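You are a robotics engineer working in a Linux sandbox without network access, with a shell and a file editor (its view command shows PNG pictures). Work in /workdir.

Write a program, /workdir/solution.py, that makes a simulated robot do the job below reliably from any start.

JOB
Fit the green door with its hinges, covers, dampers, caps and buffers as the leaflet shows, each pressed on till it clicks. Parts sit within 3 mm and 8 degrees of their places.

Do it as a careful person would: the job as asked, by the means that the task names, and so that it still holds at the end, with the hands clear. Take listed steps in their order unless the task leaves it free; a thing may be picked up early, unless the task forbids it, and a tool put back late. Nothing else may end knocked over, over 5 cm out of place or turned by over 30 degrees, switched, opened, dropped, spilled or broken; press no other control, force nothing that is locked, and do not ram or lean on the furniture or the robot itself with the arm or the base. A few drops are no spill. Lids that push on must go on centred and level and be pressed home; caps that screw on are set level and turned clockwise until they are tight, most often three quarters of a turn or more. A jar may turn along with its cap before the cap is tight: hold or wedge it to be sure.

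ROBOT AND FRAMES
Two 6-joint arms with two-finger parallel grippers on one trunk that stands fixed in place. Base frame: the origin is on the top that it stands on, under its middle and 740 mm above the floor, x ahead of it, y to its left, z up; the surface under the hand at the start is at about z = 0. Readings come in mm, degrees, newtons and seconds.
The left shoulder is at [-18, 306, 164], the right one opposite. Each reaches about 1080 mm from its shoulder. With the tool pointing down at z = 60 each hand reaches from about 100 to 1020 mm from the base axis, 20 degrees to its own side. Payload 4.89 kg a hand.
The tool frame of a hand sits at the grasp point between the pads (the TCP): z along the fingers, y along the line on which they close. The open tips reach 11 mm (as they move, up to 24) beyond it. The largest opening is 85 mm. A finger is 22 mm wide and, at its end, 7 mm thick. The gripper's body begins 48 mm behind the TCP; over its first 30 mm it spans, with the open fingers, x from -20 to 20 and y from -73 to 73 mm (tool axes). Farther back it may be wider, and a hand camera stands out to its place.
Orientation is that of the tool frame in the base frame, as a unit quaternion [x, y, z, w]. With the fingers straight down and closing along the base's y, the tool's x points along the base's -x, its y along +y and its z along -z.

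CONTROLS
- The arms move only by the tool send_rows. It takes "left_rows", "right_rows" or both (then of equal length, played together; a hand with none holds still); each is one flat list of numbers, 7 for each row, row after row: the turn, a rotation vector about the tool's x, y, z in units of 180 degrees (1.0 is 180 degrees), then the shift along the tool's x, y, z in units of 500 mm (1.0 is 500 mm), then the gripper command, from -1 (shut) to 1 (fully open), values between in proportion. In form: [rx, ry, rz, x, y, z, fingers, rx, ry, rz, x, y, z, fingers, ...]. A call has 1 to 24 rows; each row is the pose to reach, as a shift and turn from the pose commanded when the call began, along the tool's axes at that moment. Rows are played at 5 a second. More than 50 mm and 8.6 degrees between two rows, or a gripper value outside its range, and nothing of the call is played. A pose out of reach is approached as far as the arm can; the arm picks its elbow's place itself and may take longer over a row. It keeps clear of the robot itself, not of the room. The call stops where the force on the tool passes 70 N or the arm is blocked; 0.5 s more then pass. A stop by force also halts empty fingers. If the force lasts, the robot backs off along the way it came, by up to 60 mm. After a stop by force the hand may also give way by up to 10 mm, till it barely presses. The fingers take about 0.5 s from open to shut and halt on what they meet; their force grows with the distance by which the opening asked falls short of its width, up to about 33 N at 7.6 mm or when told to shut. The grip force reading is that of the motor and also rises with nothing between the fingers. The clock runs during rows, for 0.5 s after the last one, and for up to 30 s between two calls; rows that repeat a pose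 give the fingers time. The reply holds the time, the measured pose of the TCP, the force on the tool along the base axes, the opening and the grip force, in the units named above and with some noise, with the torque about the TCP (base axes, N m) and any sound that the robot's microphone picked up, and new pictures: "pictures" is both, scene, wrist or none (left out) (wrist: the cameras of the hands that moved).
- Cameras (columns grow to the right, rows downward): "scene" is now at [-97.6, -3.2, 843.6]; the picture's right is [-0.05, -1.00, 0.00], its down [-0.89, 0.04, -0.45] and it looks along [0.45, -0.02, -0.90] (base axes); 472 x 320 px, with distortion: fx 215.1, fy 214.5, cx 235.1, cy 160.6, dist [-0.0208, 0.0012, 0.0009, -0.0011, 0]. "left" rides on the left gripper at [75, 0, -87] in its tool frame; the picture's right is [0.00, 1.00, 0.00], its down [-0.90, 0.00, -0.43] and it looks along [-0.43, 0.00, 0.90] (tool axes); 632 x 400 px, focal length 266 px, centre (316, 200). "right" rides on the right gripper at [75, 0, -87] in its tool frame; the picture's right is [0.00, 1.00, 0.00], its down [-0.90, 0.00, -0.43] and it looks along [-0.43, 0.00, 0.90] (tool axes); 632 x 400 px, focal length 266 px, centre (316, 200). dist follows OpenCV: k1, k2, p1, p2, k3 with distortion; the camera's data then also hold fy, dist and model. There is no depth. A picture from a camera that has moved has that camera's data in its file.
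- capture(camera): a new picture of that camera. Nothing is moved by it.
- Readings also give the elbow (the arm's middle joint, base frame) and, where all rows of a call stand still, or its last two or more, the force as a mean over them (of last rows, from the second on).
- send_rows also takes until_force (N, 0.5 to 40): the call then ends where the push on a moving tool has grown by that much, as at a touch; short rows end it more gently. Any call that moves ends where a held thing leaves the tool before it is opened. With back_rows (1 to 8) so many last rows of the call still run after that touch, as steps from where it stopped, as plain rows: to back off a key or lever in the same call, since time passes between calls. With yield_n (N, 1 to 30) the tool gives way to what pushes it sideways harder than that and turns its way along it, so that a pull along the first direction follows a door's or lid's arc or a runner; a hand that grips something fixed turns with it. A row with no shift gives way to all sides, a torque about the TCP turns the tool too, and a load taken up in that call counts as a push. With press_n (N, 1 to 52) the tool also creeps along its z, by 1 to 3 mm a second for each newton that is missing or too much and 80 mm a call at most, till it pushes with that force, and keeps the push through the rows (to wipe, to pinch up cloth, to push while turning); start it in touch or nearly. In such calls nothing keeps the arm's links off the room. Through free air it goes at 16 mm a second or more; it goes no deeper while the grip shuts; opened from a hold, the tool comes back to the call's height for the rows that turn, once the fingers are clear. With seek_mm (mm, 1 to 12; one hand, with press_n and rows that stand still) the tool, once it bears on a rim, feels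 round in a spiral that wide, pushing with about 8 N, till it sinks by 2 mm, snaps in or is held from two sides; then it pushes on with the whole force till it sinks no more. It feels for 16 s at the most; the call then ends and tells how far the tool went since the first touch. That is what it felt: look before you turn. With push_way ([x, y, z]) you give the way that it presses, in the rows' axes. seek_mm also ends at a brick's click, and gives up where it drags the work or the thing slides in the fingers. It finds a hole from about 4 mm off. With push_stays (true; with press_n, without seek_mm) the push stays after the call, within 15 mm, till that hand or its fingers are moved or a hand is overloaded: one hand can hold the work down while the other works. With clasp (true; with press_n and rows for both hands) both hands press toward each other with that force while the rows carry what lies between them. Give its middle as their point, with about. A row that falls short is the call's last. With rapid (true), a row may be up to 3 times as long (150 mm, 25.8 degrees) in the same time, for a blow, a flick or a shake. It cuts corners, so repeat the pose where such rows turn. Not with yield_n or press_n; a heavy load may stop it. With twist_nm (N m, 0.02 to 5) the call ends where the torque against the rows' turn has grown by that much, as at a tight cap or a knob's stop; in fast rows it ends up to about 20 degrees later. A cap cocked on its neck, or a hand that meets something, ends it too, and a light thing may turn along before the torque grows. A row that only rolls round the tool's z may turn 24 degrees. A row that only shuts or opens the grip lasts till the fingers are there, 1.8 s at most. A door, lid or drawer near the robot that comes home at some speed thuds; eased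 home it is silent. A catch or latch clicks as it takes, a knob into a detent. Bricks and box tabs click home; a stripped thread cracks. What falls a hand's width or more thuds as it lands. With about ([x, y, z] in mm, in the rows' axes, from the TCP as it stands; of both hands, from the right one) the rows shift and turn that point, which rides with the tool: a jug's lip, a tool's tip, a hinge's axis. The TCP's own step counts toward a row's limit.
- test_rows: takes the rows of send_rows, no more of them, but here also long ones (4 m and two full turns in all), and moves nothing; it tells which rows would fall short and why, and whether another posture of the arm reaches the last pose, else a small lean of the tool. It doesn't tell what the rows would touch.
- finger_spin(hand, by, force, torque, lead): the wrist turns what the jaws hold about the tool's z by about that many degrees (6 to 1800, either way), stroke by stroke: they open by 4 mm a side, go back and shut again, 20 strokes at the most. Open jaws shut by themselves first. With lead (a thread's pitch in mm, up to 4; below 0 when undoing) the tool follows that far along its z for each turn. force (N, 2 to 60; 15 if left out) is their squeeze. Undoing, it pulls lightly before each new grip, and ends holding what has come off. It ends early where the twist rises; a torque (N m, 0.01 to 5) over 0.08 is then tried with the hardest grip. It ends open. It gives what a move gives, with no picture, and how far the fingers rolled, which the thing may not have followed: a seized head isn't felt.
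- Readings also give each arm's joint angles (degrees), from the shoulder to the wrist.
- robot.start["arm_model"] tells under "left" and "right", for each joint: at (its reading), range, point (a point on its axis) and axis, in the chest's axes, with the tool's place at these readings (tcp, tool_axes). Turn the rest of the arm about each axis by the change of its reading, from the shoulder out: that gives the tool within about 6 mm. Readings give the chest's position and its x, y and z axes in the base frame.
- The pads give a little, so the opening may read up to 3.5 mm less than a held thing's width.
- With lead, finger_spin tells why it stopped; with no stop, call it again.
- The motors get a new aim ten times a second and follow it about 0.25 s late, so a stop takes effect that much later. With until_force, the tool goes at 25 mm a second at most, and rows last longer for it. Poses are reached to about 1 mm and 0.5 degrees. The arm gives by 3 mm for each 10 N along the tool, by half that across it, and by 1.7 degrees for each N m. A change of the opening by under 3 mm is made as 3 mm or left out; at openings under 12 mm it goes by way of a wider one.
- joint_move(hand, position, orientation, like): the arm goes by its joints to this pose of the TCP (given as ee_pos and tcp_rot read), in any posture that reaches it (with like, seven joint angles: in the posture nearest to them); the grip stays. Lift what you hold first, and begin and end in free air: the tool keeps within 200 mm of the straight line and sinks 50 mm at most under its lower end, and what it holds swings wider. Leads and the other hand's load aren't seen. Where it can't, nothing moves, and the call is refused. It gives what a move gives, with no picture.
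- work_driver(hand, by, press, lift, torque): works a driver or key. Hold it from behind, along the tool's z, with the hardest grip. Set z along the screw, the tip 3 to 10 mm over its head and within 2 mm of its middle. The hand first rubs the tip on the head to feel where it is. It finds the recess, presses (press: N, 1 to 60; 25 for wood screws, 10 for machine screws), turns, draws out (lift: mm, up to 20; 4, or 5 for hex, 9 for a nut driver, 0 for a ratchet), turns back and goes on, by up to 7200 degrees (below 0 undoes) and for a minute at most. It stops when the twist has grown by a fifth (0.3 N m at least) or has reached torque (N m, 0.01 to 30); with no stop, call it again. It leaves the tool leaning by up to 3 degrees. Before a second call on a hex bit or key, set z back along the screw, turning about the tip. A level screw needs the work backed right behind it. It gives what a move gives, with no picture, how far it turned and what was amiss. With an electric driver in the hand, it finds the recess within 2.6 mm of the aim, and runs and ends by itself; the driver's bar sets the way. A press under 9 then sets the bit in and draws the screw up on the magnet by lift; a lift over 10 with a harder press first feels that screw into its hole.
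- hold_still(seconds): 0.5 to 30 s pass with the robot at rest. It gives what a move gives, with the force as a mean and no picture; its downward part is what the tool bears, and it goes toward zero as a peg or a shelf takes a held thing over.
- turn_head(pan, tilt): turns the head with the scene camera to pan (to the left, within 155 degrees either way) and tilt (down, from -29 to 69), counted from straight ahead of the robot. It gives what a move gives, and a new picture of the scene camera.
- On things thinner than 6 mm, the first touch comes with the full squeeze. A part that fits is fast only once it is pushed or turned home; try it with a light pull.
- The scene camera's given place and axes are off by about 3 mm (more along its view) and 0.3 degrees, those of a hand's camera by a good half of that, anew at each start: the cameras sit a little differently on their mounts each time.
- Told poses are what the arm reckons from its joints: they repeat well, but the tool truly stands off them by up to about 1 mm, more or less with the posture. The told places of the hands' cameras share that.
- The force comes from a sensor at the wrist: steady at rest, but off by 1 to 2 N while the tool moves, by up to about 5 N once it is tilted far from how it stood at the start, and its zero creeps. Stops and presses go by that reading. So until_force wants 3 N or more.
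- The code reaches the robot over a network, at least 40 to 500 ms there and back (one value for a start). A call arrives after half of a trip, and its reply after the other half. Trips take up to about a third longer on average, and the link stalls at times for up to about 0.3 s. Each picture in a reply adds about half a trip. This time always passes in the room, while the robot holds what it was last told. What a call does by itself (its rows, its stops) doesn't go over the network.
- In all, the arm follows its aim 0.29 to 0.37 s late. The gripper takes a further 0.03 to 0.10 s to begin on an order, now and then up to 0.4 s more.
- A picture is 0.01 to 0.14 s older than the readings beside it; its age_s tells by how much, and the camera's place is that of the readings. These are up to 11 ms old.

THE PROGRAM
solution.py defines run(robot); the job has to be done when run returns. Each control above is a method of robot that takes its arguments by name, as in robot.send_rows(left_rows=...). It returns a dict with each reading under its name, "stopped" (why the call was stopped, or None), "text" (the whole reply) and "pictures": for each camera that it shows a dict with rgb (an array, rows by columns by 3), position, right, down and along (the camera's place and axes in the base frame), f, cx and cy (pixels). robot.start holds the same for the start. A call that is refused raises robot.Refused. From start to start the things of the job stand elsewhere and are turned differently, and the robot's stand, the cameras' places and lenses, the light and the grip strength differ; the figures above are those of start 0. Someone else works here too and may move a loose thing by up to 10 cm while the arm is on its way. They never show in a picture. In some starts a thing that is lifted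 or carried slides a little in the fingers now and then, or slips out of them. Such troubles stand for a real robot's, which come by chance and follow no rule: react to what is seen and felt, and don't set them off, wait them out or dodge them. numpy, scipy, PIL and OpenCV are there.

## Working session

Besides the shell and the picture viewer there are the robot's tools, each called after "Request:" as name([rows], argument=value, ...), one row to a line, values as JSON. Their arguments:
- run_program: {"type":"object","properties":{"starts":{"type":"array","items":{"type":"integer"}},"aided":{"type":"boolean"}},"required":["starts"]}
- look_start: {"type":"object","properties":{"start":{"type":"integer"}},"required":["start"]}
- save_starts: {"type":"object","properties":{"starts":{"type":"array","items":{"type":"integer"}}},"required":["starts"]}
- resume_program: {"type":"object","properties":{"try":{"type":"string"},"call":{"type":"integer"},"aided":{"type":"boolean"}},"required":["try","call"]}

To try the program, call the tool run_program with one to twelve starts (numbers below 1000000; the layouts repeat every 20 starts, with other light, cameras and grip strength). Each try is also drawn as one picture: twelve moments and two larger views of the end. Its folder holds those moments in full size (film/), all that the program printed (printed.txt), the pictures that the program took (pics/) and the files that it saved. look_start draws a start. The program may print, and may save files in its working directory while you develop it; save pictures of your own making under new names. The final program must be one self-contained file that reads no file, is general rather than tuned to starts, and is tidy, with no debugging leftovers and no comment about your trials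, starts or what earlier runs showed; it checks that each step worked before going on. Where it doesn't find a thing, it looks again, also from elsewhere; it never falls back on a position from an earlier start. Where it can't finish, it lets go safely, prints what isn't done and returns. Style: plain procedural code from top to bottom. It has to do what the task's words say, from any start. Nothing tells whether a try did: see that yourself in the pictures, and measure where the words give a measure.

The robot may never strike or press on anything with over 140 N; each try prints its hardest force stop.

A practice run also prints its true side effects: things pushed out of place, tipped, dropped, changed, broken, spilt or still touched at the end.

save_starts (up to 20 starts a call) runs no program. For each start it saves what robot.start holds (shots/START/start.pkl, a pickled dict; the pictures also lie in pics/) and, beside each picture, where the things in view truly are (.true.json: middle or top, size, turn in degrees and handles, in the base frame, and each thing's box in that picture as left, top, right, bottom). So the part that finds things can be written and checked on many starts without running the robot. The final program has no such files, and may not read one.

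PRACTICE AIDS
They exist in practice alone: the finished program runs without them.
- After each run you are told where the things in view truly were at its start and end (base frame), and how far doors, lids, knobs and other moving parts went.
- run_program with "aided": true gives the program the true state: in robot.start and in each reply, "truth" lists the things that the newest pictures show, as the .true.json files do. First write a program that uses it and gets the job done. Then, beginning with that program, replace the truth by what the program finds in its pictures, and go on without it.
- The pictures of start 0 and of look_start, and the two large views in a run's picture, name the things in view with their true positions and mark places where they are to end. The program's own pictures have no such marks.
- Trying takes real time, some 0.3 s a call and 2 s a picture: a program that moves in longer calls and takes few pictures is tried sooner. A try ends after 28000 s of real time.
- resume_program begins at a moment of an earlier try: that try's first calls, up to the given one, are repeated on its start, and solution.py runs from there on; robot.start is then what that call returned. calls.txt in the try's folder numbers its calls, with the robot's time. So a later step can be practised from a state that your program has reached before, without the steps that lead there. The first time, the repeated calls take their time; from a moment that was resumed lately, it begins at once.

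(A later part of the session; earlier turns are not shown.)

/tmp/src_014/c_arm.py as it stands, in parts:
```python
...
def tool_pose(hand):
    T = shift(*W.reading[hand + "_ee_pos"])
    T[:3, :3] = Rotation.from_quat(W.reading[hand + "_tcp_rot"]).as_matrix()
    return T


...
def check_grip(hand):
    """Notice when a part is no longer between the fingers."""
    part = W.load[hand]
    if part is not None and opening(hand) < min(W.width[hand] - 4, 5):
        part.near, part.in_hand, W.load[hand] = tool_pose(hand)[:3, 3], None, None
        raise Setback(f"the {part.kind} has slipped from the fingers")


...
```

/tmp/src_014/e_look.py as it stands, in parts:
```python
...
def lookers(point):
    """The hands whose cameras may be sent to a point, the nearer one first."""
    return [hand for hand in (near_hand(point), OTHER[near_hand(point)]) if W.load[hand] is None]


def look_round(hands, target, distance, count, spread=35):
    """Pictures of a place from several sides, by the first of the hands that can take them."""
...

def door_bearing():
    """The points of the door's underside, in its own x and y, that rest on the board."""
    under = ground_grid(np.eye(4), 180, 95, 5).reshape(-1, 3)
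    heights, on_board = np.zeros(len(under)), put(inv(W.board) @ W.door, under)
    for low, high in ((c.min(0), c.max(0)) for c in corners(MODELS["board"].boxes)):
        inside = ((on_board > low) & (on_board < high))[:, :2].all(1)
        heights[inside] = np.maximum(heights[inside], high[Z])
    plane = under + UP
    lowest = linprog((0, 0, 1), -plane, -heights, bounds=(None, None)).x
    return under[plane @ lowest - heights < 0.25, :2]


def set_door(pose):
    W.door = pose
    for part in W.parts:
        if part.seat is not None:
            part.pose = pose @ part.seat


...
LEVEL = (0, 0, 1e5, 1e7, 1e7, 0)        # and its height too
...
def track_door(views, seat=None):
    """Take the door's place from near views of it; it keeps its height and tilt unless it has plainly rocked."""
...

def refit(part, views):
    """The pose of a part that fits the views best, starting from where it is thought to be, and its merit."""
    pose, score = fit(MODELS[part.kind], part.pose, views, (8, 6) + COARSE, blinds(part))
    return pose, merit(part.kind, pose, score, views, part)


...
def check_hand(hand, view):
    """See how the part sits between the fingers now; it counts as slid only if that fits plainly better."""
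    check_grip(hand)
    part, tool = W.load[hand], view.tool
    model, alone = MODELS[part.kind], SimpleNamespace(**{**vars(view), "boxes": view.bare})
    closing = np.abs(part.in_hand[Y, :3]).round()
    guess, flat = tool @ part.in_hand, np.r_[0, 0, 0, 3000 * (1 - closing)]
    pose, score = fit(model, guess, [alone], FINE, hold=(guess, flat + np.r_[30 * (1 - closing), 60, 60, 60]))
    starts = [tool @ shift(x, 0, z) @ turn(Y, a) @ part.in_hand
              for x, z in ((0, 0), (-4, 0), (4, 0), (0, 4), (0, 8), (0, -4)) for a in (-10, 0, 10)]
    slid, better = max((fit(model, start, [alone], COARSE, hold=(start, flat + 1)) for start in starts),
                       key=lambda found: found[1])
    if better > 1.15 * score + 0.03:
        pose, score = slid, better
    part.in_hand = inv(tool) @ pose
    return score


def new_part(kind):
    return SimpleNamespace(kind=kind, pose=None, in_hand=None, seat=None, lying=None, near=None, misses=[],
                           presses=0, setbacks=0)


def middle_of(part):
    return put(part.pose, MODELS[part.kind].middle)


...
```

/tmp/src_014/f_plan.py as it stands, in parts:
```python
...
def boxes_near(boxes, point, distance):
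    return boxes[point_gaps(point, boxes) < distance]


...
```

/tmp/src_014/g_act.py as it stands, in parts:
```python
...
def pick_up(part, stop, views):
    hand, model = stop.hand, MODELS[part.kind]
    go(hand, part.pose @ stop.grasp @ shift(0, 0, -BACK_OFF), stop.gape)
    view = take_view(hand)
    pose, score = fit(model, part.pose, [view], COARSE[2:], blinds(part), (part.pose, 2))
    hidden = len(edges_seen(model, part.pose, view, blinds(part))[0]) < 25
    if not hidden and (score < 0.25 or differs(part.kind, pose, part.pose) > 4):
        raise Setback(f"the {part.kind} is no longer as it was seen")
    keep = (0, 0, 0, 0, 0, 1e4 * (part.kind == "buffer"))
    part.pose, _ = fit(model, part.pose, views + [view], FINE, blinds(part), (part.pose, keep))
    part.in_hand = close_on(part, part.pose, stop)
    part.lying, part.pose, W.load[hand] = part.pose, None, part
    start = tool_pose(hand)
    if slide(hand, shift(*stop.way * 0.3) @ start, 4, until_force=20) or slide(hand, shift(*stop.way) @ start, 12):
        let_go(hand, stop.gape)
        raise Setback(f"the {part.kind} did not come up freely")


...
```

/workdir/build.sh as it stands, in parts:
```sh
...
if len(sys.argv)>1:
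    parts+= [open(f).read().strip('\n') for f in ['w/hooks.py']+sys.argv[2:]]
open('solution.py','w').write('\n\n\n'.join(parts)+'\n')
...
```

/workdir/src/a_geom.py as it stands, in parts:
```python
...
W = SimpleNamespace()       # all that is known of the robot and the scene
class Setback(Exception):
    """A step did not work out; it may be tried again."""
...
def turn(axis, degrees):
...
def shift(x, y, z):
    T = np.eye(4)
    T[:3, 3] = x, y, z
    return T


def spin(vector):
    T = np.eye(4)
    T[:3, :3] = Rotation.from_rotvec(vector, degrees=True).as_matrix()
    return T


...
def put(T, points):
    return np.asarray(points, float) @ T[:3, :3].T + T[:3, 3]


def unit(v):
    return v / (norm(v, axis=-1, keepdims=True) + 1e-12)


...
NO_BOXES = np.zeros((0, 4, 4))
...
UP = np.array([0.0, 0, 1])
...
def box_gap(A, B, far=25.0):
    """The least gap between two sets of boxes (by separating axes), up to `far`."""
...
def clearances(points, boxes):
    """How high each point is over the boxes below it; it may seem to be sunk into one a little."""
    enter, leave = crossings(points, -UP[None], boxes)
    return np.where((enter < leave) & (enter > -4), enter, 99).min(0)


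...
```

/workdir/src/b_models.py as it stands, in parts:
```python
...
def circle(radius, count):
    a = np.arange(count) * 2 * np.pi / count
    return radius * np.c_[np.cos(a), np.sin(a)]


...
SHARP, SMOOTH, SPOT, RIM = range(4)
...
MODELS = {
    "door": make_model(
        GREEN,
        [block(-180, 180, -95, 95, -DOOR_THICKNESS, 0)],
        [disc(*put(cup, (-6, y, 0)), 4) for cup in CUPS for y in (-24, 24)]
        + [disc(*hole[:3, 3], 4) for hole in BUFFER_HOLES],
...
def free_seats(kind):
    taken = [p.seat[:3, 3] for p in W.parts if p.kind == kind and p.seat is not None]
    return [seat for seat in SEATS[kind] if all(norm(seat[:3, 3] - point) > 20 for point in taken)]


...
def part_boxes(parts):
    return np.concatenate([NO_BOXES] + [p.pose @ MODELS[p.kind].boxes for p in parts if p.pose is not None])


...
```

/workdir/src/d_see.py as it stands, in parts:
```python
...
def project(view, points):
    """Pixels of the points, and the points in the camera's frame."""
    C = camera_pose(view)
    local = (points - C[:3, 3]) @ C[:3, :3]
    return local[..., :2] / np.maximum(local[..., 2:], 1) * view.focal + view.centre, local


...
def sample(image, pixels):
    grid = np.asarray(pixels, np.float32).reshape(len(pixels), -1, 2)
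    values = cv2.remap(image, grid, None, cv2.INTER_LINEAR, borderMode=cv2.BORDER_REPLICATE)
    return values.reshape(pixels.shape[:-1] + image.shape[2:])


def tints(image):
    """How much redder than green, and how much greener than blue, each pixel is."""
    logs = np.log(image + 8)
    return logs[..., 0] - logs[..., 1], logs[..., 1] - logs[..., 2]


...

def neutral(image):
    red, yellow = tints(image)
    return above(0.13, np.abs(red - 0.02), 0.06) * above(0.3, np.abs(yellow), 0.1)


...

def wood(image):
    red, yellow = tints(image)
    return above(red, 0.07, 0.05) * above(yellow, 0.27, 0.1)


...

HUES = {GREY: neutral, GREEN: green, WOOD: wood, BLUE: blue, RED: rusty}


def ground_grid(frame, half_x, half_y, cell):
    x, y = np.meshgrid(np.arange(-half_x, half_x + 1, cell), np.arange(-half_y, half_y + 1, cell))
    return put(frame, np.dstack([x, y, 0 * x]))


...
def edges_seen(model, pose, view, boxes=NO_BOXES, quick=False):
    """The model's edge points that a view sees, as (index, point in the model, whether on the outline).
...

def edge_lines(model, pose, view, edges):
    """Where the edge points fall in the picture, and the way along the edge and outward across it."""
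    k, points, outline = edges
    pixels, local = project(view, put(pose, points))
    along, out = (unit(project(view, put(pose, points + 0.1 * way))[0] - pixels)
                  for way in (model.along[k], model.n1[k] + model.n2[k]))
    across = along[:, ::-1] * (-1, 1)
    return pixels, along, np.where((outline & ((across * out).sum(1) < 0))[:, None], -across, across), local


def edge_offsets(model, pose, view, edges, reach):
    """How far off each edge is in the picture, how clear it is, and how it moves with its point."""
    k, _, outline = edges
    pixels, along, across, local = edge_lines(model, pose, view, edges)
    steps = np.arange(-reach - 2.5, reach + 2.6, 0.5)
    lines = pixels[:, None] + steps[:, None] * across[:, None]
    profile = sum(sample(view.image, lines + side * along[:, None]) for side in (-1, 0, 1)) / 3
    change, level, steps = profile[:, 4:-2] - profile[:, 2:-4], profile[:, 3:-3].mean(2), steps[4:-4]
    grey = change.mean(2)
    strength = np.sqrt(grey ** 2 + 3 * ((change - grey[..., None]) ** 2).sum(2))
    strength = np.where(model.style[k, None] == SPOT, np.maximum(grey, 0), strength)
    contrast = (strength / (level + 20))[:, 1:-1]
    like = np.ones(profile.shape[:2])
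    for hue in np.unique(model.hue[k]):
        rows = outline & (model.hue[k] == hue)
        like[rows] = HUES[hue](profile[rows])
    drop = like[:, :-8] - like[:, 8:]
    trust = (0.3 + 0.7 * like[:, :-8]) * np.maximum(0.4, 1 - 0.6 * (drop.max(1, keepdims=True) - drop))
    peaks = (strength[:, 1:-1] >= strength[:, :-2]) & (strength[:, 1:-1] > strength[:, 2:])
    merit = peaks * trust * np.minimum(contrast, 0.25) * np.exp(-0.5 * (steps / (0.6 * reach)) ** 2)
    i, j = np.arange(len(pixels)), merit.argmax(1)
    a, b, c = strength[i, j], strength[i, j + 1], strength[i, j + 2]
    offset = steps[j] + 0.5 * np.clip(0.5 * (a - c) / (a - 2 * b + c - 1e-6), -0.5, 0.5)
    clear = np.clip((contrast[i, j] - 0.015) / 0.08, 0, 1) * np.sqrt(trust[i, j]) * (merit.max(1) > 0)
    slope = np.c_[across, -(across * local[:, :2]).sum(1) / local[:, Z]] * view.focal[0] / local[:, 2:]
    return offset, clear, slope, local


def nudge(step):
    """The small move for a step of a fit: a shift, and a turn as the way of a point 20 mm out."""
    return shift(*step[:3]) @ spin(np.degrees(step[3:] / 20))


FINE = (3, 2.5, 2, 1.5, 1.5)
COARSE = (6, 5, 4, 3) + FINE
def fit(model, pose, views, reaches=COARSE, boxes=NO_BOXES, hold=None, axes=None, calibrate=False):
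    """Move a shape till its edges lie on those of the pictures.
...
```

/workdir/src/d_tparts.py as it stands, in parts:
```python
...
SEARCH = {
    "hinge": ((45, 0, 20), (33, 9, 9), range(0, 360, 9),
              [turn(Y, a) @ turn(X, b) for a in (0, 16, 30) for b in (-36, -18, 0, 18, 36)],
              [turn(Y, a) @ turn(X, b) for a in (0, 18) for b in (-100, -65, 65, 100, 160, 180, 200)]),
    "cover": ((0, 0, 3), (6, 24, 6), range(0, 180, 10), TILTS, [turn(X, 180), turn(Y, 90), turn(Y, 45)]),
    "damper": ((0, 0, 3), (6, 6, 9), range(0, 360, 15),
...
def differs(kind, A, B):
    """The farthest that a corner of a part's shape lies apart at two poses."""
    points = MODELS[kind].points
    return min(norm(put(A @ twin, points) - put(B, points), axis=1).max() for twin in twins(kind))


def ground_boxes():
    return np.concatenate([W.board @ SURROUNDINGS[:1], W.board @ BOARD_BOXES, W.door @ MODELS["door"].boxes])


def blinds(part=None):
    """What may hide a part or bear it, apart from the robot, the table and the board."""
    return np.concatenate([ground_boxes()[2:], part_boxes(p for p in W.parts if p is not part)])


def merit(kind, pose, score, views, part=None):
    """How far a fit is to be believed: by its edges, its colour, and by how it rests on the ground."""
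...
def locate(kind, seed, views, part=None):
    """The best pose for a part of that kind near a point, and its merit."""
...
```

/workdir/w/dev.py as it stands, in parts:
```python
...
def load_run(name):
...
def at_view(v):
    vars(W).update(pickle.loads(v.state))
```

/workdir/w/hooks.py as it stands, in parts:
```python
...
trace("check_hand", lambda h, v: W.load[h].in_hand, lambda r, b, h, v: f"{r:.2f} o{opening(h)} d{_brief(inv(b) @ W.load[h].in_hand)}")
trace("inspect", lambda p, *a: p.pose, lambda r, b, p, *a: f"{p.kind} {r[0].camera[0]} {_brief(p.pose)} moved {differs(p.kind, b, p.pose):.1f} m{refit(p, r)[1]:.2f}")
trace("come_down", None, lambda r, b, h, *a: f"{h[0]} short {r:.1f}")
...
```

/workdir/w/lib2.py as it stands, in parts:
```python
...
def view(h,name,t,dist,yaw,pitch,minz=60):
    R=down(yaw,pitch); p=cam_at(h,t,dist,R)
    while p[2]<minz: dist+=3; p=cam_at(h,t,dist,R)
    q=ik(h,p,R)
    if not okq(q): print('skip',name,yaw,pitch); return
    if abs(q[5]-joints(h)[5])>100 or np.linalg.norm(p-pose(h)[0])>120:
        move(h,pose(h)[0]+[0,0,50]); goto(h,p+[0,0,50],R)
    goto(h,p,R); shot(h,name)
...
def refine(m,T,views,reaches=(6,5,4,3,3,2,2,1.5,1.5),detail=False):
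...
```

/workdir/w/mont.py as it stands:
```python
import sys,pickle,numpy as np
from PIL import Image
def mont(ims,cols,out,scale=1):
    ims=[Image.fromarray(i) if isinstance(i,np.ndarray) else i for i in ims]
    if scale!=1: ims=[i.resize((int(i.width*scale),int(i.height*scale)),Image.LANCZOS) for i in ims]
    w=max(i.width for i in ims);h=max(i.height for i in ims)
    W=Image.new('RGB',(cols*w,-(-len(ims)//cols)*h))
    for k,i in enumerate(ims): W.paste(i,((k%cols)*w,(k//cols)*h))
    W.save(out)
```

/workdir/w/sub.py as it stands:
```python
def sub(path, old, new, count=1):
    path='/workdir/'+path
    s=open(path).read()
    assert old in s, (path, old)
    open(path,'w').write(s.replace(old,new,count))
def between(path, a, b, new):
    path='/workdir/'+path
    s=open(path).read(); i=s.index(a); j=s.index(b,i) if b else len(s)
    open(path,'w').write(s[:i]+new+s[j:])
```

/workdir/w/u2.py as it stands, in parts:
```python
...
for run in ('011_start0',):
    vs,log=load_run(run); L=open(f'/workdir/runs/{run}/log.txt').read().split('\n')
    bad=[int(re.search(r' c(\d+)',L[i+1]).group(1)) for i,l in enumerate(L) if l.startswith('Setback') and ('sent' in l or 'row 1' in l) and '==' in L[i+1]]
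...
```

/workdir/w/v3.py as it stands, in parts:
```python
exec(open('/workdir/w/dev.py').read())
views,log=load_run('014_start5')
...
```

View /tmp/o.png

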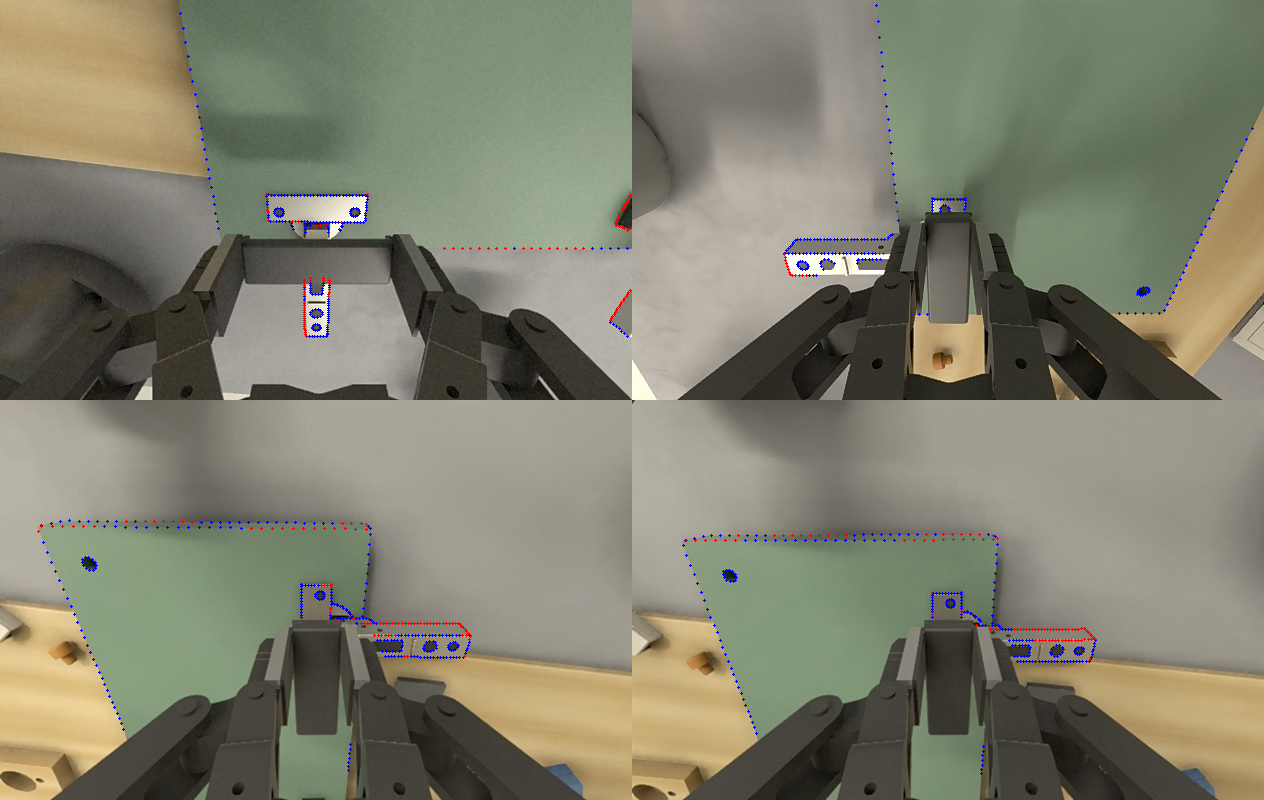

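```bash
cd /workdir && cat > /tmp/e3.py <<'P'
exec(open('/workdir/w/sub.py').read())
between('src/e_look.py','def door_bearing','def set_door','''def sink(points, heights, tilt=None):
    """How a thing settles on what is at these heights under its points, given from its centre of weight.

    Gives its tilt toward x and y and its rise, and the heights that are left.
    """
    plane = points * (1, 1, 0) + UP
    move = linprog((0, 0, 1), -plane, heights, bounds=[(tilt and -tilt, tilt)] * 2 + [(None, None)]).x
    return move, heights + plane @ move


def door_bearing():
    """The points of the door's underside, in its own x and y, that rest on the board."""
    under = ground_grid(np.eye(4), 180, 95, 5).reshape(-1, 3)
    heights = clearances(put(W.door, under) * (1, 1, 0) + 30 * UP, W.board @ MODELS["board"].boxes)
    return under[sink(under, np.minimum(heights, 30))[1] < 0.25, :2]


def settled(part, pose):
    """The pose in which a part would come to rest, if it were let go at that one."""
    model = MODELS[part.kind]
    ground = np.concatenate([ground_boxes()[:2], blinds(part)])
    for _ in range(3):
        centre, points = put(pose, model.boxes[0][:3, 3]), put(pose, np.concatenate([model.at, model.points]))
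        (x, y, rise), _ = sink(points - centre, clearances(points, boxes_near(ground, centre, 70)), 0.07)
        pose = shift(*centre + rise * UP) @ spin(np.degrees((y, -x, 0))) @ shift(*-centre) @ pose
    return pose


''')
between('src/e_look.py','def refit(part','def new_part','''def refine(part, start, views, reaches=COARSE):
    """Fit a loose part to the views, at rest on the ground if that fits about as well: (pose, score)."""
    model = MODELS[part.kind]
    pose, score = fit(model, start, views, reaches, blinds(part))
    rest = settled(part, pose) if part.kind != "hinge" and score > 0.2 else None
    if rest is not None and differs(part.kind, rest, pose) < 7:
        rest, other = fit(model, rest, views, COARSE[1:], blinds(part), (rest, LEVEL), np.eye(4))
        if other > score - 0.05:
            pose, score = rest, other
    if part.kind == "buffer":
        x, y, _ = (-UP if abs(pose[Z, Z]) < 0.9 else start[:3, X]) @ pose[:3, :3]
        pose = pose @ turn(Z, math.degrees(math.atan2(y, x)))
    return pose, score


def inspect(part, hands=None):
    """Look closely at a loose part from two sides and take its pose from that; tells the views."""
    def judge(start):
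        pose, score = refine(part, start, views, (8, 6) + COARSE)
        return pose, merit(part.kind, pose, score, views, part)

    target = middle_of(part)
    views = look_round(hands or lookers(target), target, 110 + MODELS[part.kind].radius, 2)
    pose, value = judge(part.pose)
    if value < 0.6 or part.kind != "hinge":
        other, _ = locate(part.kind, put(pose if value > 0.3 else part.pose, SEARCH[part.kind][0]), views, part)
        if other is not None:
            pose, value = max((pose, value), judge(other), key=lambda found: found[1])
    others = part_boxes(p for p in W.parts if p is not part)
    if value < 0.38 or box_gap(pose @ MODELS[part.kind].boxes, others) < -5:
        part.pose, part.near = None, target
        part.misses.append(target)
        raise Setback(f"a {part.kind} is not where it was thought to be")
    part.pose, part.misses = pose, []
    return views


PINCHED = np.array([0, 1e4, 0, 1e4, 0, 1e4])    # springs, in the tool's axes, that keep a part flat between the pads


def check_hand(hand, view):
    """See how the part sits between the fingers now; it counts as slid only if that fits plainly better."""
    check_grip(hand)
    part, tool = W.load[hand], W.rise @ view.tool
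    model, alone = MODELS[part.kind], SimpleNamespace(**{**vars(view), "boxes": view.bare})
    guess = tool @ part.in_hand
    pose, score = fit(model, guess, [alone], FINE, hold=(guess, PINCHED + 25), axes=tool)
    starts = [tool @ shift(x, 0, z) @ turn(Y, a) @ part.in_hand
              for x, z in ((0, 0), (-4, 0), (4, 0), (0, 4), (0, 8), (0, -4)) for a in (-10, 0, 10)]
    slid, better = max((fit(model, start, [alone], COARSE, hold=(start, PINCHED + 1), axes=tool) for start in starts),
                       key=lambda found: found[1])
    if better > score + 0.07:
        pose, score = slid, better
    part.in_hand = inv(tool) @ pose
    return score


''')
sub('w/hooks.py',' m{refit(p, r)[1]:.2f}',' m{refine(p, p.pose, r)[1]:.2f}')
P
python3 /tmp/e3.py; grep -n "W.rise\|tool_pose(hand) @\|view.tool" src/*.py
```

```text
src/d_see.py:16:        boxes.append(tool_pose(hand) @ gripper_boxes(opening(hand))[:11 if hand == camera else None])
src/d_see.py:21:            boxes.append(tool_pose(hand) @ W.load[hand].in_hand @ MODELS[W.load[hand].kind].boxes)
src/d_see.py:33:    return W.rise @ view.told @ W.mount[view.camera]
src/e_look.py:24:            likeness += sum(max(0, twist - angle(view.tool[:3, X], pose[:3, X])) for view in earlier) / 2
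src/e_look.py:154:    W.rise = shift(0, 0, -board[Z, 3] - BOARD_SHADOW)
src/e_look.py:155:    set_door(W.rise @ door)
src/e_look.py:235:    part, tool = W.load[hand], W.rise @ view.tool
src/g_act.py:80:    part.pose, part.in_hand = tool_pose(hand) @ part.in_hand, None
src/g_act.py:171:        return (inv(W.door @ seat) @ tool_pose(hand) @ part.in_hand)[Z, 3]
src/z_run.py:12:    W.mount, W.rise = {camera: np.eye(4) for camera in (*HANDS, "scene")}, np.eye(4)
src/z_run.py:14:    W.camera = {view.camera: inv(view.tool) @ view.told for view in views if view.camera in HANDS}
```

```bash
cd /workdir && cat > /tmp/e4.py <<'P'
exec(open('/workdir/w/sub.py').read())
sub('src/e_look.py','part, tool = W.load[hand], W.rise @ view.tool','part, tool = W.load[hand], view.tool')
sub('src/g_act.py','''    keep = (0, 0, 0, 0, 0, 1e4 * (part.kind == "buffer"))
    part.pose, _ = fit(model, part.pose, views + [view], FINE, blinds(part), (part.pose, keep))
''','''    part.pose, _ = refine(part, part.pose, views + [view], FINE)
''')
sub('src/g_act.py','''    closing = np.abs(part.in_hand[Y, :3]).round()
    pose, _ = fit(MODELS[part.kind], pose, [view], COARSE, hold=(pose, np.r_[6, 6, 6, 100 + 3000 * (1 - closing)]))
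''','''    pose, _ = fit(MODELS[part.kind], pose, [view], COARSE, hold=(pose, (4, 4, 4, 1e4, 30, 1e4)), axes=tool_pose(giver.hand))
''')
P
python3 /tmp/e4.py; cat > w/v4.py <<'P'
# replay inspects and in-hand checks of a run with the present code
exec(open('/workdir/w/dev.py').read())
import re
def br(v): return f"{v[:3,3].round(1)}{Rotation.from_matrix(v[:3,:3]).as_euler('ZYX',degrees=True).round(1)}".replace("  "," ").replace("[ ","[").replace(" ]","]")
for run in sys.argv[2:]:
    views,log=load_run(run)
    for line in open(f'/workdir/runs/{run}/log.txt'):
        m=re.match(r'\s+\[\d+ c\d+ v(\d+)\] (inspect|check_hand) (.*)',line)
        if not m or m[2][0] not in sys.argv[1]: continue
        n=int(m[1]); at_view(views[n]); t=time.time()
        if m[2]=='inspect':
            kind=m[3].split()[0]; xyz=np.array(re.search(r'\[(.*?)\]',m[3])[1].split(),float)
            p=min((p for p in W.parts if p.kind==kind and p.pose is not None),key=lambda p:norm(p.pose[:3,3]-xyz))
            look_round=lambda *a: views[n-1:n+1]
            try: inspect(p); print(n,kind,br(p.pose),middle_of(p).round(1),f"{refine(p,p.pose,views[n-1:n+1])[1]:.2f} {time.time()-t:.1f}s | was",m[3].split(' ',2)[2].replace('moved','mv'))
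            except Setback as e: print(n,kind,e)
        else:
            h=views[n].camera; b=W.load[h].in_hand; s=check_hand(h,views[n])
            print(n,W.load[h].kind,f"{s:.2f}",br(inv(b)@W.load[h].in_hand),'| was',re.sub(r' o\S+','',m[3]))
P
python3 w/v4.py i 014_start5 014_start6
```

```text
21 hinge [420.7 -167.4  25.2][0.1 -0.1 0.2] [ 453.2 -167.4   30.8] 0.76 0.1s | was [420.6 -167.4  24.9][0.1 -0.2 0.1] mv 1.9 m0.44
29 hinge [419.3 347.6 25.6][0. -0.4 -0.2] [451.7 347.6  31.3] 0.74 0.1s | was [419.1 347.5 25.2][0.1 -0.6 -0.3] mv 2.2 m0.44
37 cover [501.2 -310.2  10.4][56.5 -8.7 7.9] [ 501.2 -310.2   10.4] 0.74 0.6s | was [501.3 -310.2  11.1][56.1 -11.9  8.6] mv 1.5 m0.81
44 cover [279.7 471.1 13.][68.6 -0.  0.] [279.7 471.1  13. ] 0.64 0.8s | was [279.7 471.2 13.3][68.6 0.9 -0.2] mv 2.6 m0.67
50 cover [285.3 102.  38.5][1.7 0. -0.] [285.3 102.   38.5] 0.75 0.7s | was [285.1 102.  37.9][1.8 4.4 0.1] mv 13.8 m0.80
36 hinge [353.2 -171.4  25.][-78.1 16.4  2.2] [ 359.8 -203.4   21.1] 0.67 0.1s | was [353.2 -171.4  24.9][-78.1 16.4  2.2] mv 0.6 m0.43
44 hinge [228.2 327.6 24.4][86.3 16.1 -0.5] [230.2 360.2  20.7] 0.70 0.1s | was [228.2 327.6 24.3][86.4 16.1 -0.5] mv 1.0 m0.45
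46 hinge [229.1 327.7 24.2][86.3 16.3 -0.5] [231.1 360.4  20.4] 0.71 0.1s | was [229.1 327.7 24.][86.3 16. -0.6] mv 1.0 m0.45
54 cover [220.7 -213.4  12.1][90. -7.2 -2.3] [ 220.7 -213.4   12.1] 0.65 0.6s | was [220.7 -213.3  12.1][90. -7.2 -2.4] mv 0.6 m0.67
56 cover [220.3 -213.9  10.7][89.8 2.7 -1.6] [ 220.3 -213.9   10.7] 0.75 0.6s | was [220.2 -213.9  10.7][89.8 2.7 -1.6] mv 4.0 m0.78
62 cover [306.5 88.8 35.2][60.1 15.7 -0.7] [306.5  88.8  35.2] 0.66 0.6s | was [306.5 88.7 36.4][-119.5  6.5  1.1] mv 4.5 m0.67
64 cover [305.7 87.6 35.5][60.3 1.7 -1.3] [305.7  87.6  35.5] 0.63 0.6s | was [307.1 89.5 38.1][60.5 -7.3 -1.2] mv 2.2 m0.59
71 cover [500.3 443.8 11.4][89.1 -0.  2.9] [500.3 443.8  11.4] 0.72 0.6s | was [500.4 443.7 10.8][89.2 0.6 2.5] mv 0.9 m0.75
96 damper [272.8 -270.7  19.2][-124.1  2.9  -0.2] [ 275.9 -266.1   19.5] 0.54 0.6s | was [272.7 -270.7  19.2][-123.7  2.8  -1.1] mv 1.0 m0.71
103 damper [332.6 383.3 19.5][117.4 -0.  -0.] [335.1 378.4  19.5] 0.43 0.6s | was [332.3 383.1 18.8][117.8  0.7  2.3] mv 1.5 m0.71
110 cap [516.3 345.6 11.7][-0.3 24.4 0.] [516.3 345.6  11.7] 0.74 0.5s | was [516.4 345.5 12.1][180. -27.1 -0.6] mv 1.1 m0.79
117 cap [217.6 -113.1  15.][-135.8  0.  -0.] [ 217.6 -113.1   15. ] 0.78 0.6s | was [217.6 -113.1  15.2][-135.8  -0.3  0.2] mv 1.1 m0.79
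149 cap [174.9 210.3 45.2][-84.5 -2.8  1.2] [174.9 210.3  45.2] 0.75 0.6s | was [174.9 210.3 45.2][95.5 2.8 -1.2] mv 17.0 m0.56
152 buffer [474.8 391.9 15.9][-171.8  86.9 180.] [474.8 391.9  15.9] 0.49 0.4s | was [474.9 392.  15.9][9.3 -88.2 178.4] mv 2.9 m0.56
```

```bash
cd /workdir && python3 w/v4.py c 014_start5 | head -12; python3 w/v4.py c 014_start6 | head -24
```

```text
23 hinge 0.72 [0.2 -0. -6.1][0. -3.7 0.] | was 0.41 d[0.7 0.1 -8.5][0.  2.6 -0.]
25 hinge 0.48 [0.1 -0.  0.2][0. 0.3 0.] | was 0.43 d[0.1 -0.3 0.1][0.  0.1 -0.]
31 hinge 0.64 [2.5 -0. -3.5][0. -1.3 0.] | was 0.44 d[3.6 -0.4 -7.3][-0. -3.5 0.]
33 hinge 0.52 [-0.6 -0. -0.4][0. -0. 0.] | was 0.48 d[-0.2 -0.6 -2.6][-0. -1.3 0.]
39 cover 0.59 [-0. -3.6 -5.9][-0. -0. -5.] | was 0.69 d[0.7 0.2 -0.2][0. -0.  0.1]
41 cover 0.69 [0.  0.2 -0.1][0.  0. -0.4] | was 0.74 d[0.1 0.1 -0.1][-0. -0. -0.2]
46 cover 0.72 [5.1 -0.  3.5][0. -7.5 0.] | was 0.73 d[2.9 -1.4 1.6][0. -6. 0.]
47 cover 0.71 [0. -0. 0.][0. 0. 0.] | was 0.70 d[0. -0.8 -0.][0. 0.1 0.]
48 cover 0.66 [-0.  0.  0.1][0. -0. 0.] | was 0.75 d[-0.1 0.7 0.][-0. -0. -0.]
52 cover 0.77 [-1.3 -0.  5.7][0. 7. -0.] | was 0.77 d[-0.9 1.3 5.3][0.  6.7 -0.]
60 cover 0.77 [-0.3 0. -0.2][0. -0.4 -0.] | was 0.78 d[-0.3 0.2 -0.2][0. -0.3 -0.]
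61 cover 0.77 [-0. 0. 0.][0. -0.2 -0.] | was 0.80 d[-0.  0.2 0.][0. -0.1 -0.]
38 hinge 0.60 [0.6 0. 0.5][-0. -0.2 -0.] | was 0.44 d[1.4 0.2 -0.6][0.  3.4 -0.]
40 hinge 0.68 [1.1 -0. -0.8][0. -4.3 -0.] | was 0.45 d[0. -0.3 -0.1][0. -0.1 -0.]
48 hinge 0.59 [0. -0.  0.1][0. 0.2 0.] | was 0.41 d[0.7 -0.4 -1.4][-0.  3.2 0.]
50 hinge 0.62 [0.3 0. 0.4][-0. -3.4 0.] | was 0.41 d[-0.1 0.1 -0.][-0. 0. 0.]
58 cover 0.77 [1.2 0. 1.8][-0. -7.8 -0.] | was 0.81 d[1. 0.3 1.5][-0. -7.7 -0.]
59 cover 0.78 [0.1 0. -0.1][-0.  0.1 -0.] | was 0.81 d[0.1 0.1 -0.1][-0.  0.1 -0.]
60 cover 0.77 [0.3 0. -0.2][-0.  0.3 -0.] | was 0.79 d[0.3 0.2 -0.2][-0.  0.2 -0.]
66 cover 0.57 [-0.1 0. -0.1][0.  0.1 -0.] | was 0.66 d[-0.1 0.5 -0.1][0.  0.1 -0.]
68 cover 0.61 [0.1 0. 0.][0.  0.3 -0.] | was 0.68 d[0.1 0.6 0.][0.  0.1 -0.]
73 cover 0.83 [0.  1.9 -2.3][-0.  0.  1.9] | was 0.76 d[0.1 0. -0.][0. -0.  0.2]
81 cover 0.67 [-0.  1.7 -2.5][0. -0.  1.9] | was 0.85 d[-0.4 1.9 -2.7][0. -0.  2.1]
82 cover 0.48 [0. 0.1 0.][-0.  0. -0.1] | was 0.86 d[0.6 0.1 0.][-0. -0. -0.1]
90 cover 0.63 [0. -0.9 3.][-0.  0. -2.9] | was 0.65 d[0.4 -0.  0.][-0. -0.  0.1]
91 cover 0.56 [-0. 0. 0.][0. -0. -0.1] | was 0.86 d[-0.5 0.  0.][0. -0. -0.1]
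93 cover 0.73 [0. -0.3 -0.2][-0. 0. -0.] | was 0.80 d[0.2 -0.3 -0.2][0. -0. -0.]
98 damper 0.54 [1.2 0. 0.7][-0.  0.1 0.] | was 0.72 d[1.3 0.1 0.6][0. 0.1 0.]
100 damper 0.53 [-0.1 0. -0.1][0. -0. 0.] | was 0.65 d[-0.1 -0. -0.2][0. -0. 0.]
105 damper 0.47 [0.1 0. -0.][-0.  0.3 -0.] | was 0.64 d[0.1 0.3 -0.][-0.  0.2 -0.]
107 damper 0.55 [0.2 -0.  0.2][-0.  0.2 -0.] | was 0.68 d[0.2 0. 0.2][-0.  0.1 -0.]
112 cap 0.47 [-4.5 0. -2.4][0. 4.7 0.] | was 0.72 d[-0.4 0.8 0.5][0. 2.5 0.]
114 cap 0.56 [0.1 -0. -0.1][-0. -0.1 -0.] | was 0.70 d[0.1 -0.2 -0.1][-0. -0.1 0.]
119 cap 0.51 [0.1 -0. -0.1][-0.  0.2 -0.] | was 0.63 d[0.1 -0.4 -0.1][-0.  0.1 -0.]
121 cap 0.52 [0. 0. -0.][0.  0.1 -0.] | was 0.57 d[0.1 0.3 0.][-0. 0. -0.]
154 buffer 0.28 [0. -0. 0.][0. -0. -0.] | was 0.53 d[-3.2 -0.2 1.8][0. -0.5 -0.]
```

```bash
cd /workdir && cat >> w/dev.py <<'P'
def draw2(kind,T,view,size=310,boxes=NO_BOXES,gamma=0.6):
    m=MODELS[kind]; e=edges_seen(m,T,view,boxes)
    uv=project(view,put(T,m.points))[0]
    c=(uv.min(0)+uv.max(0))/2; r=(uv.max(0)-uv.min(0)).max()/2+10; sc=size/(2*r)
    A=np.array([[sc,0,size/2-c[0]*sc],[0,sc,size/2-c[1]*sc]])
    im=(255*(cv2.warpAffine(view.rgb,A,(size,size),flags=cv2.INTER_CUBIC)/255.)**gamma).astype(np.uint8)
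    if len(e[0]):
        off,clear,_,_=edge_offsets(m,T,view,e,1.5); g=clear*np.exp(-0.5*(off/0.7)**2)
        for p,x in zip(project(view,put(T,e[1]))[0]@A[:,:2].T+A[:,2],g): cv2.circle(im,(int(round(p[0])),int(round(p[1]))),1,(0,0,255) if x>0.6 else (255,255,0) if x>0.3 else (255,0,0),-1)
    return im
def sheet(ims,cols=5):
    ims=ims+[np.zeros_like(ims[0])]*(-len(ims)%cols)
    cv2.imwrite('/tmp/o.png',np.vstack([np.hstack(ims[i:i+cols]) for i in range(0,len(ims),cols)])[...,::-1])
def inhand(v,check=True):
    at_view(v); p=W.load[v.camera]
    if check: check_hand(v.camera,v)
    return draw2(p.kind,v.tool@p.in_hand,SimpleNamespace(**{**vars(v),'boxes':v.bare}))
def inspected(views,n,kind):
    at_view(views[n]); v=views[n]
    p=min((p for p in W.parts if p.kind==kind and p.pose is not None and p.seat is None),key=lambda p:norm(project(v,p.pose[:3,3])[0]-v.centre))
    globals()['look_round']=lambda *a: views[n-1:n+1]
    inspect(p); return [draw2(kind,p.pose,x,boxes=blinds(p)) for x in views[n-1:n+1]]
P
cat > w/v5.py <<'P'
exec(open('/workdir/w/dev.py').read())
views,log=load_run('014_start6')
ims=inspected(views,62,'cover')+inspected(views,103,'damper')+inspected(views,152,'buffer')[:1]
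ims+=[inhand(views[n]) for n in (112,154,82,105,40)]
views,log=load_run('014_start5')
ims+=[inhand(views[n]) for n in (39,46,23,31)]+[inhand(views[39],False)]
sheet(ims)
P
python3 w/v5.py
```

```text
(no output)
```

View /tmp/o.png

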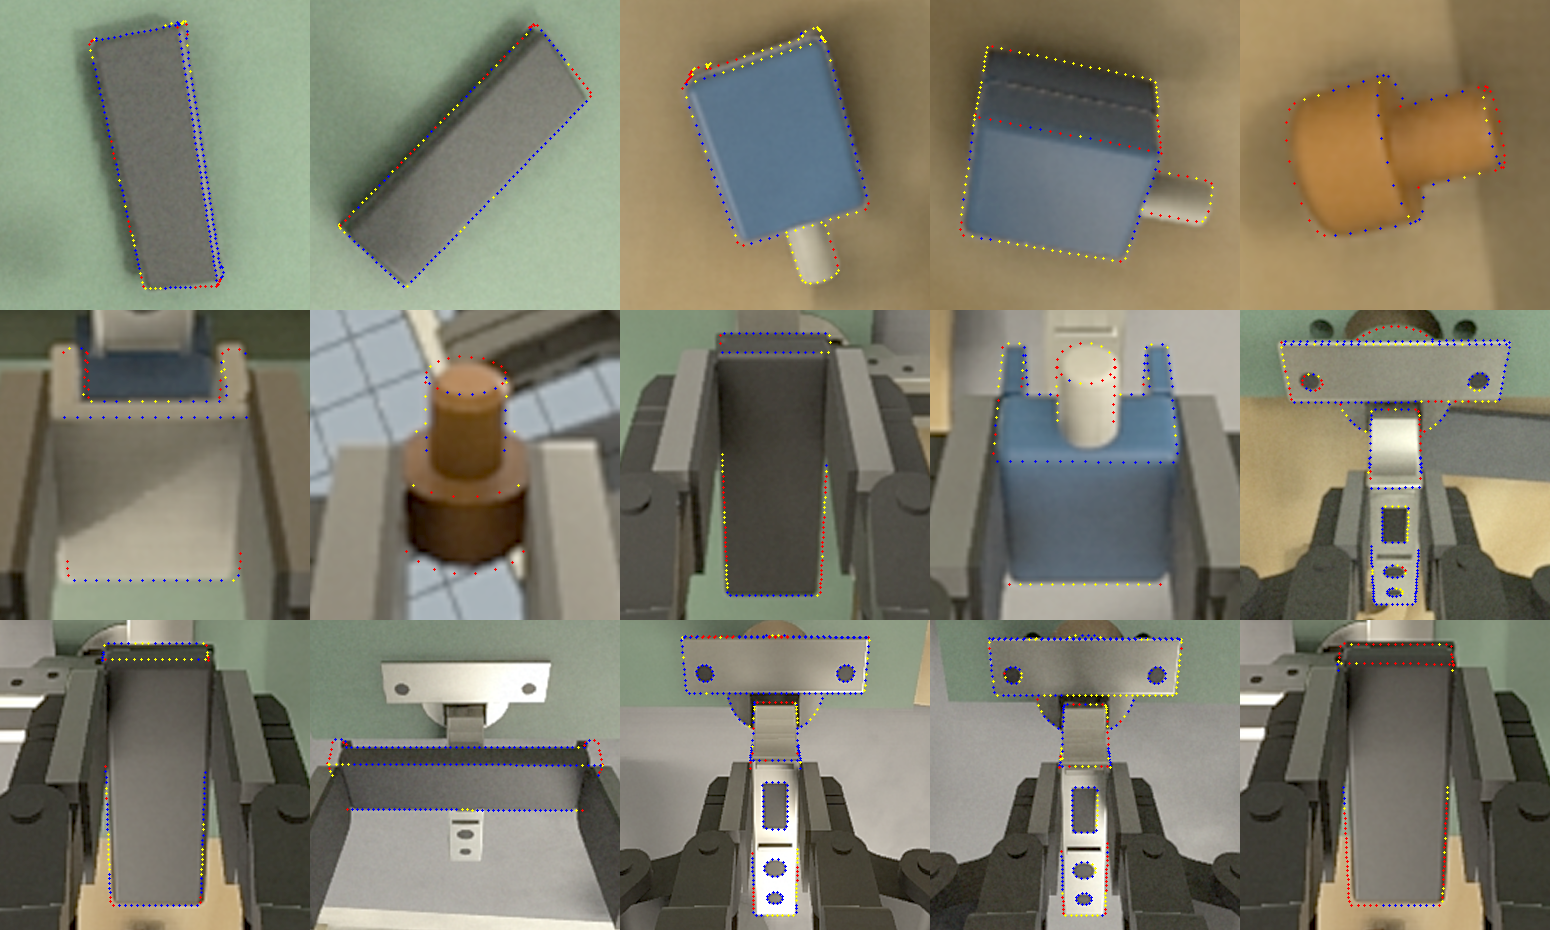

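```bash
cd /workdir && cat > /tmp/e5.py <<'P'
exec(open('/workdir/w/sub.py').read())
import shutil
shutil.copy('/tmp/src_014/b_models.py','/workdir/src/b_models.py')
shutil.copy('/tmp/src_014/d_tparts.py','/workdir/src/d_tparts.py')
between('src/d_see.py','def neutral(image):','def wood(image):','')
between('src/d_see.py','HUES = {','def ground_grid','')
between('src/d_see.py','def edge_lines','def nudge','''def edge_lines(model, pose, view, edges):
    """Where the edge points fall in the picture, and the way along the edge and across it, out of a spot."""
    k, points, _ = edges
    pixels, local = project(view, put(pose, points))
    along = unit(project(view, put(pose, points + 0.1 * model.along[k]))[0] - pixels)
    return pixels, along, along[:, ::-1] * (-1, 1), local


def edge_offsets(model, pose, view, edges, reach):
    """How far off each edge is in the picture, how clear it is, and how it moves with its point.

    On the outline a change of tint is preferred, which a shadow does not make.
    """
    k, _, outline = edges
    pixels, along, across, local = edge_lines(model, pose, view, edges)
    steps = np.arange(-reach - 2, reach + 2.1, 0.5)
    lines = pixels[:, None] + steps[:, None] * across[:, None]
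    profile = sum(sample(view.image, lines + side * along[:, None]) for side in (-1, 0, 1)) / 3
    change, level, steps = profile[:, 3:-1] - profile[:, 1:-3], profile[:, 2:-2].mean(2), steps[3:-3]
    grey = change.mean(2)
    strength = np.sqrt(grey ** 2 + 3 * ((change - grey[..., None]) ** 2).sum(2))
    strength = np.where(model.style[k, None] == SPOT, np.maximum(grey, 0), strength)
    contrast = (strength / (level + 20))[:, 1:-1]
    trust = 0.07 + outline[:, None] * np.hypot(*(tint[:, 6:] - tint[:, :-6] for tint in tints(profile))).clip(0.03, 0.2)
    trust /= trust.max(1, keepdims=True)
    peaks = (strength[:, 1:-1] >= strength[:, :-2]) & (strength[:, 1:-1] > strength[:, 2:])
    merit = peaks * trust * np.minimum(contrast, 0.25) * np.exp(-0.5 * (steps / (0.6 * reach)) ** 2)
    i, j = np.arange(len(pixels)), merit.argmax(1)
    a, b, c = strength[i, j], strength[i, j + 1], strength[i, j + 2]
    offset = steps[j] + 0.5 * np.clip(0.5 * (a - c) / (a - 2 * b + c - 1e-6), -0.5, 0.5)
    clear = np.clip((contrast[i, j] - 0.015) / 0.08, 0, 1) * np.sqrt(trust[i, j]) * (merit.max(1) > 0)
    slope = np.c_[across, -(across * local[:, :2]).sum(1) / local[:, Z]] * view.focal[0] / local[:, 2:]
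    return offset, clear, slope, local


''')
sub('src/e_look.py','other > score - 0.05','other > score - 0.12')
sub('src/e_look.py','PINCHED = np.array([0, 1e4, 0, 1e4, 0, 1e4])','PINCHED = np.array([0, 10, 0, 1e4, 0, 1e4])')
P
python3 /tmp/e5.py; python3 w/v4.py i 014_start5 014_start6 | cut -d'|' -f1; cat > w/v6.py <<'P'
exec(open('/workdir/w/dev.py').read())
views,log=load_run('014_start6')
at_view(views[121]); p=W.load['right']; seat=free_seats('cap')[0]; old=W.door
print(check_hand('right',views[121]),track_door(views[120:122],seat),(inv(old@seat)@W.door@seat)[:3,3])
ims=[inhand(views[121])]
for n in (122,123,124,148,149,150):
    at_view(views[n]); v=views[n]
    s=track_door([v]); pose,sc=fit(MODELS['cap'],W.door@seat,[v],COARSE,hold=(W.door@seat,(0,0,50,50,50,50)))
    print(n,s,sc,(inv(W.door@seat)@pose)[:3,3])
    ims.append(draw2('cap',W.door@seat,v))
sheet(ims,4)
P
python3 w/v6.py
```

```text
21 hinge [420.7 -167.4  25.2][0.1 -0.1 0.2] [ 453.2 -167.4   30.8] 0.80 0.1s 
29 hinge [419.3 347.6 25.6][0. -0.4 -0.2] [451.7 347.6  31.3] 0.78 0.1s 
37 cover [501.2 -310.2  10.4][56.5 -8.7 7.9] [ 501.2 -310.2   10.4] 0.73 0.6s 
44 cover [279.7 471.1 13.][68.6 -0.  0.] [279.7 471.1  13. ] 0.64 0.6s 
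50 cover [285.3 102.  38.5][1.7 0. -0.] [285.3 102.   38.5] 0.74 0.5s 
36 hinge [353.2 -171.4  25.][-78.1 16.4  2.2] [ 359.8 -203.5   21.1] 0.70 0.1s 
44 hinge [228.2 327.5 24.4][86.4 16.1 -0.4] [230.2 360.2  20.7] 0.73 0.1s 
46 hinge [229.1 327.7 24.2][86.3 16.3 -0.5] [231.1 360.4  20.3] 0.73 0.1s 
54 cover [220.8 -213.4  11.7][89.8 -0. -2.4] [ 220.8 -213.4   11.7] 0.55 0.7s 
56 cover [220.3 -213.9  11.7][89.8 -0. -2.4] [ 220.3 -213.9   11.7] 0.67 0.6s 
62 cover [306.3 88.5 35.5][-119.5  -1.8  1.2] [306.3  88.5  35.5] 0.57 0.7s 
64 cover [305.7 87.6 35.5][60.3 1.7 -1.3] [305.7  87.6  35.5] 0.62 0.5s 
71 cover [500.4 443.8 11.4][89.1 -0.  2.9] [500.4 443.8  11.4] 0.72 0.7s 
96 damper [272.7 -270.9  19.5][-123.2  0.  -0.] [ 275.8 -266.3   19.5] 0.60 0.7s 
103 damper [332.6 383.3 19.5][117.6 -0.  -0.] [335.1 378.4  19.5] 0.66 0.6s 
110 cap [516.3 345.6 11.7][-0.3 24.4 0.] [516.3 345.6  11.7] 0.71 0.8s 
117 cap [217.6 -113.1  15.][44.2 -0.  0.] [ 217.6 -113.1   15. ] 0.78 0.6s 
149 cap [174.9 210.3 45.2][95.5 2.8 -1.2] [174.9 210.3  45.2] 0.73 0.5s 
152 buffer [474.8 392.  15.9][-171.8  86.9 -180.] [474.8 392.   15.9] 0.55 0.3s 
0.5381433943586066 0.6026967701409339 [-0.67 -0.11  0.  ]
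122 0.623470766715145 0.6129886651456024 [-0.1   0.18  0.01]
123 0.6085531338264709 0.57348574259155 [-1.13  0.26  0.  ]
124 0.598350843575729 0.6476354149839149 [ 0.14  0.21 -0.03]
148 0.43070058524951194 0.6329786473193334 [1.01 0.24 0.06]Traceback (most recent call last):
  File "/workdir/w/v6.py", line 8, in <module>
    s=track_door([v]); pose,sc=fit(MODELS['cap'],W.door@seat,[v],COARSE,hold=(W.door@seat,(0,0,50,50,50,50)))
  File "/workdir/src/e_look.py", line 172, in track_door
    raise Setback("the door is not where it was")
Setback: the door is not where it was
```

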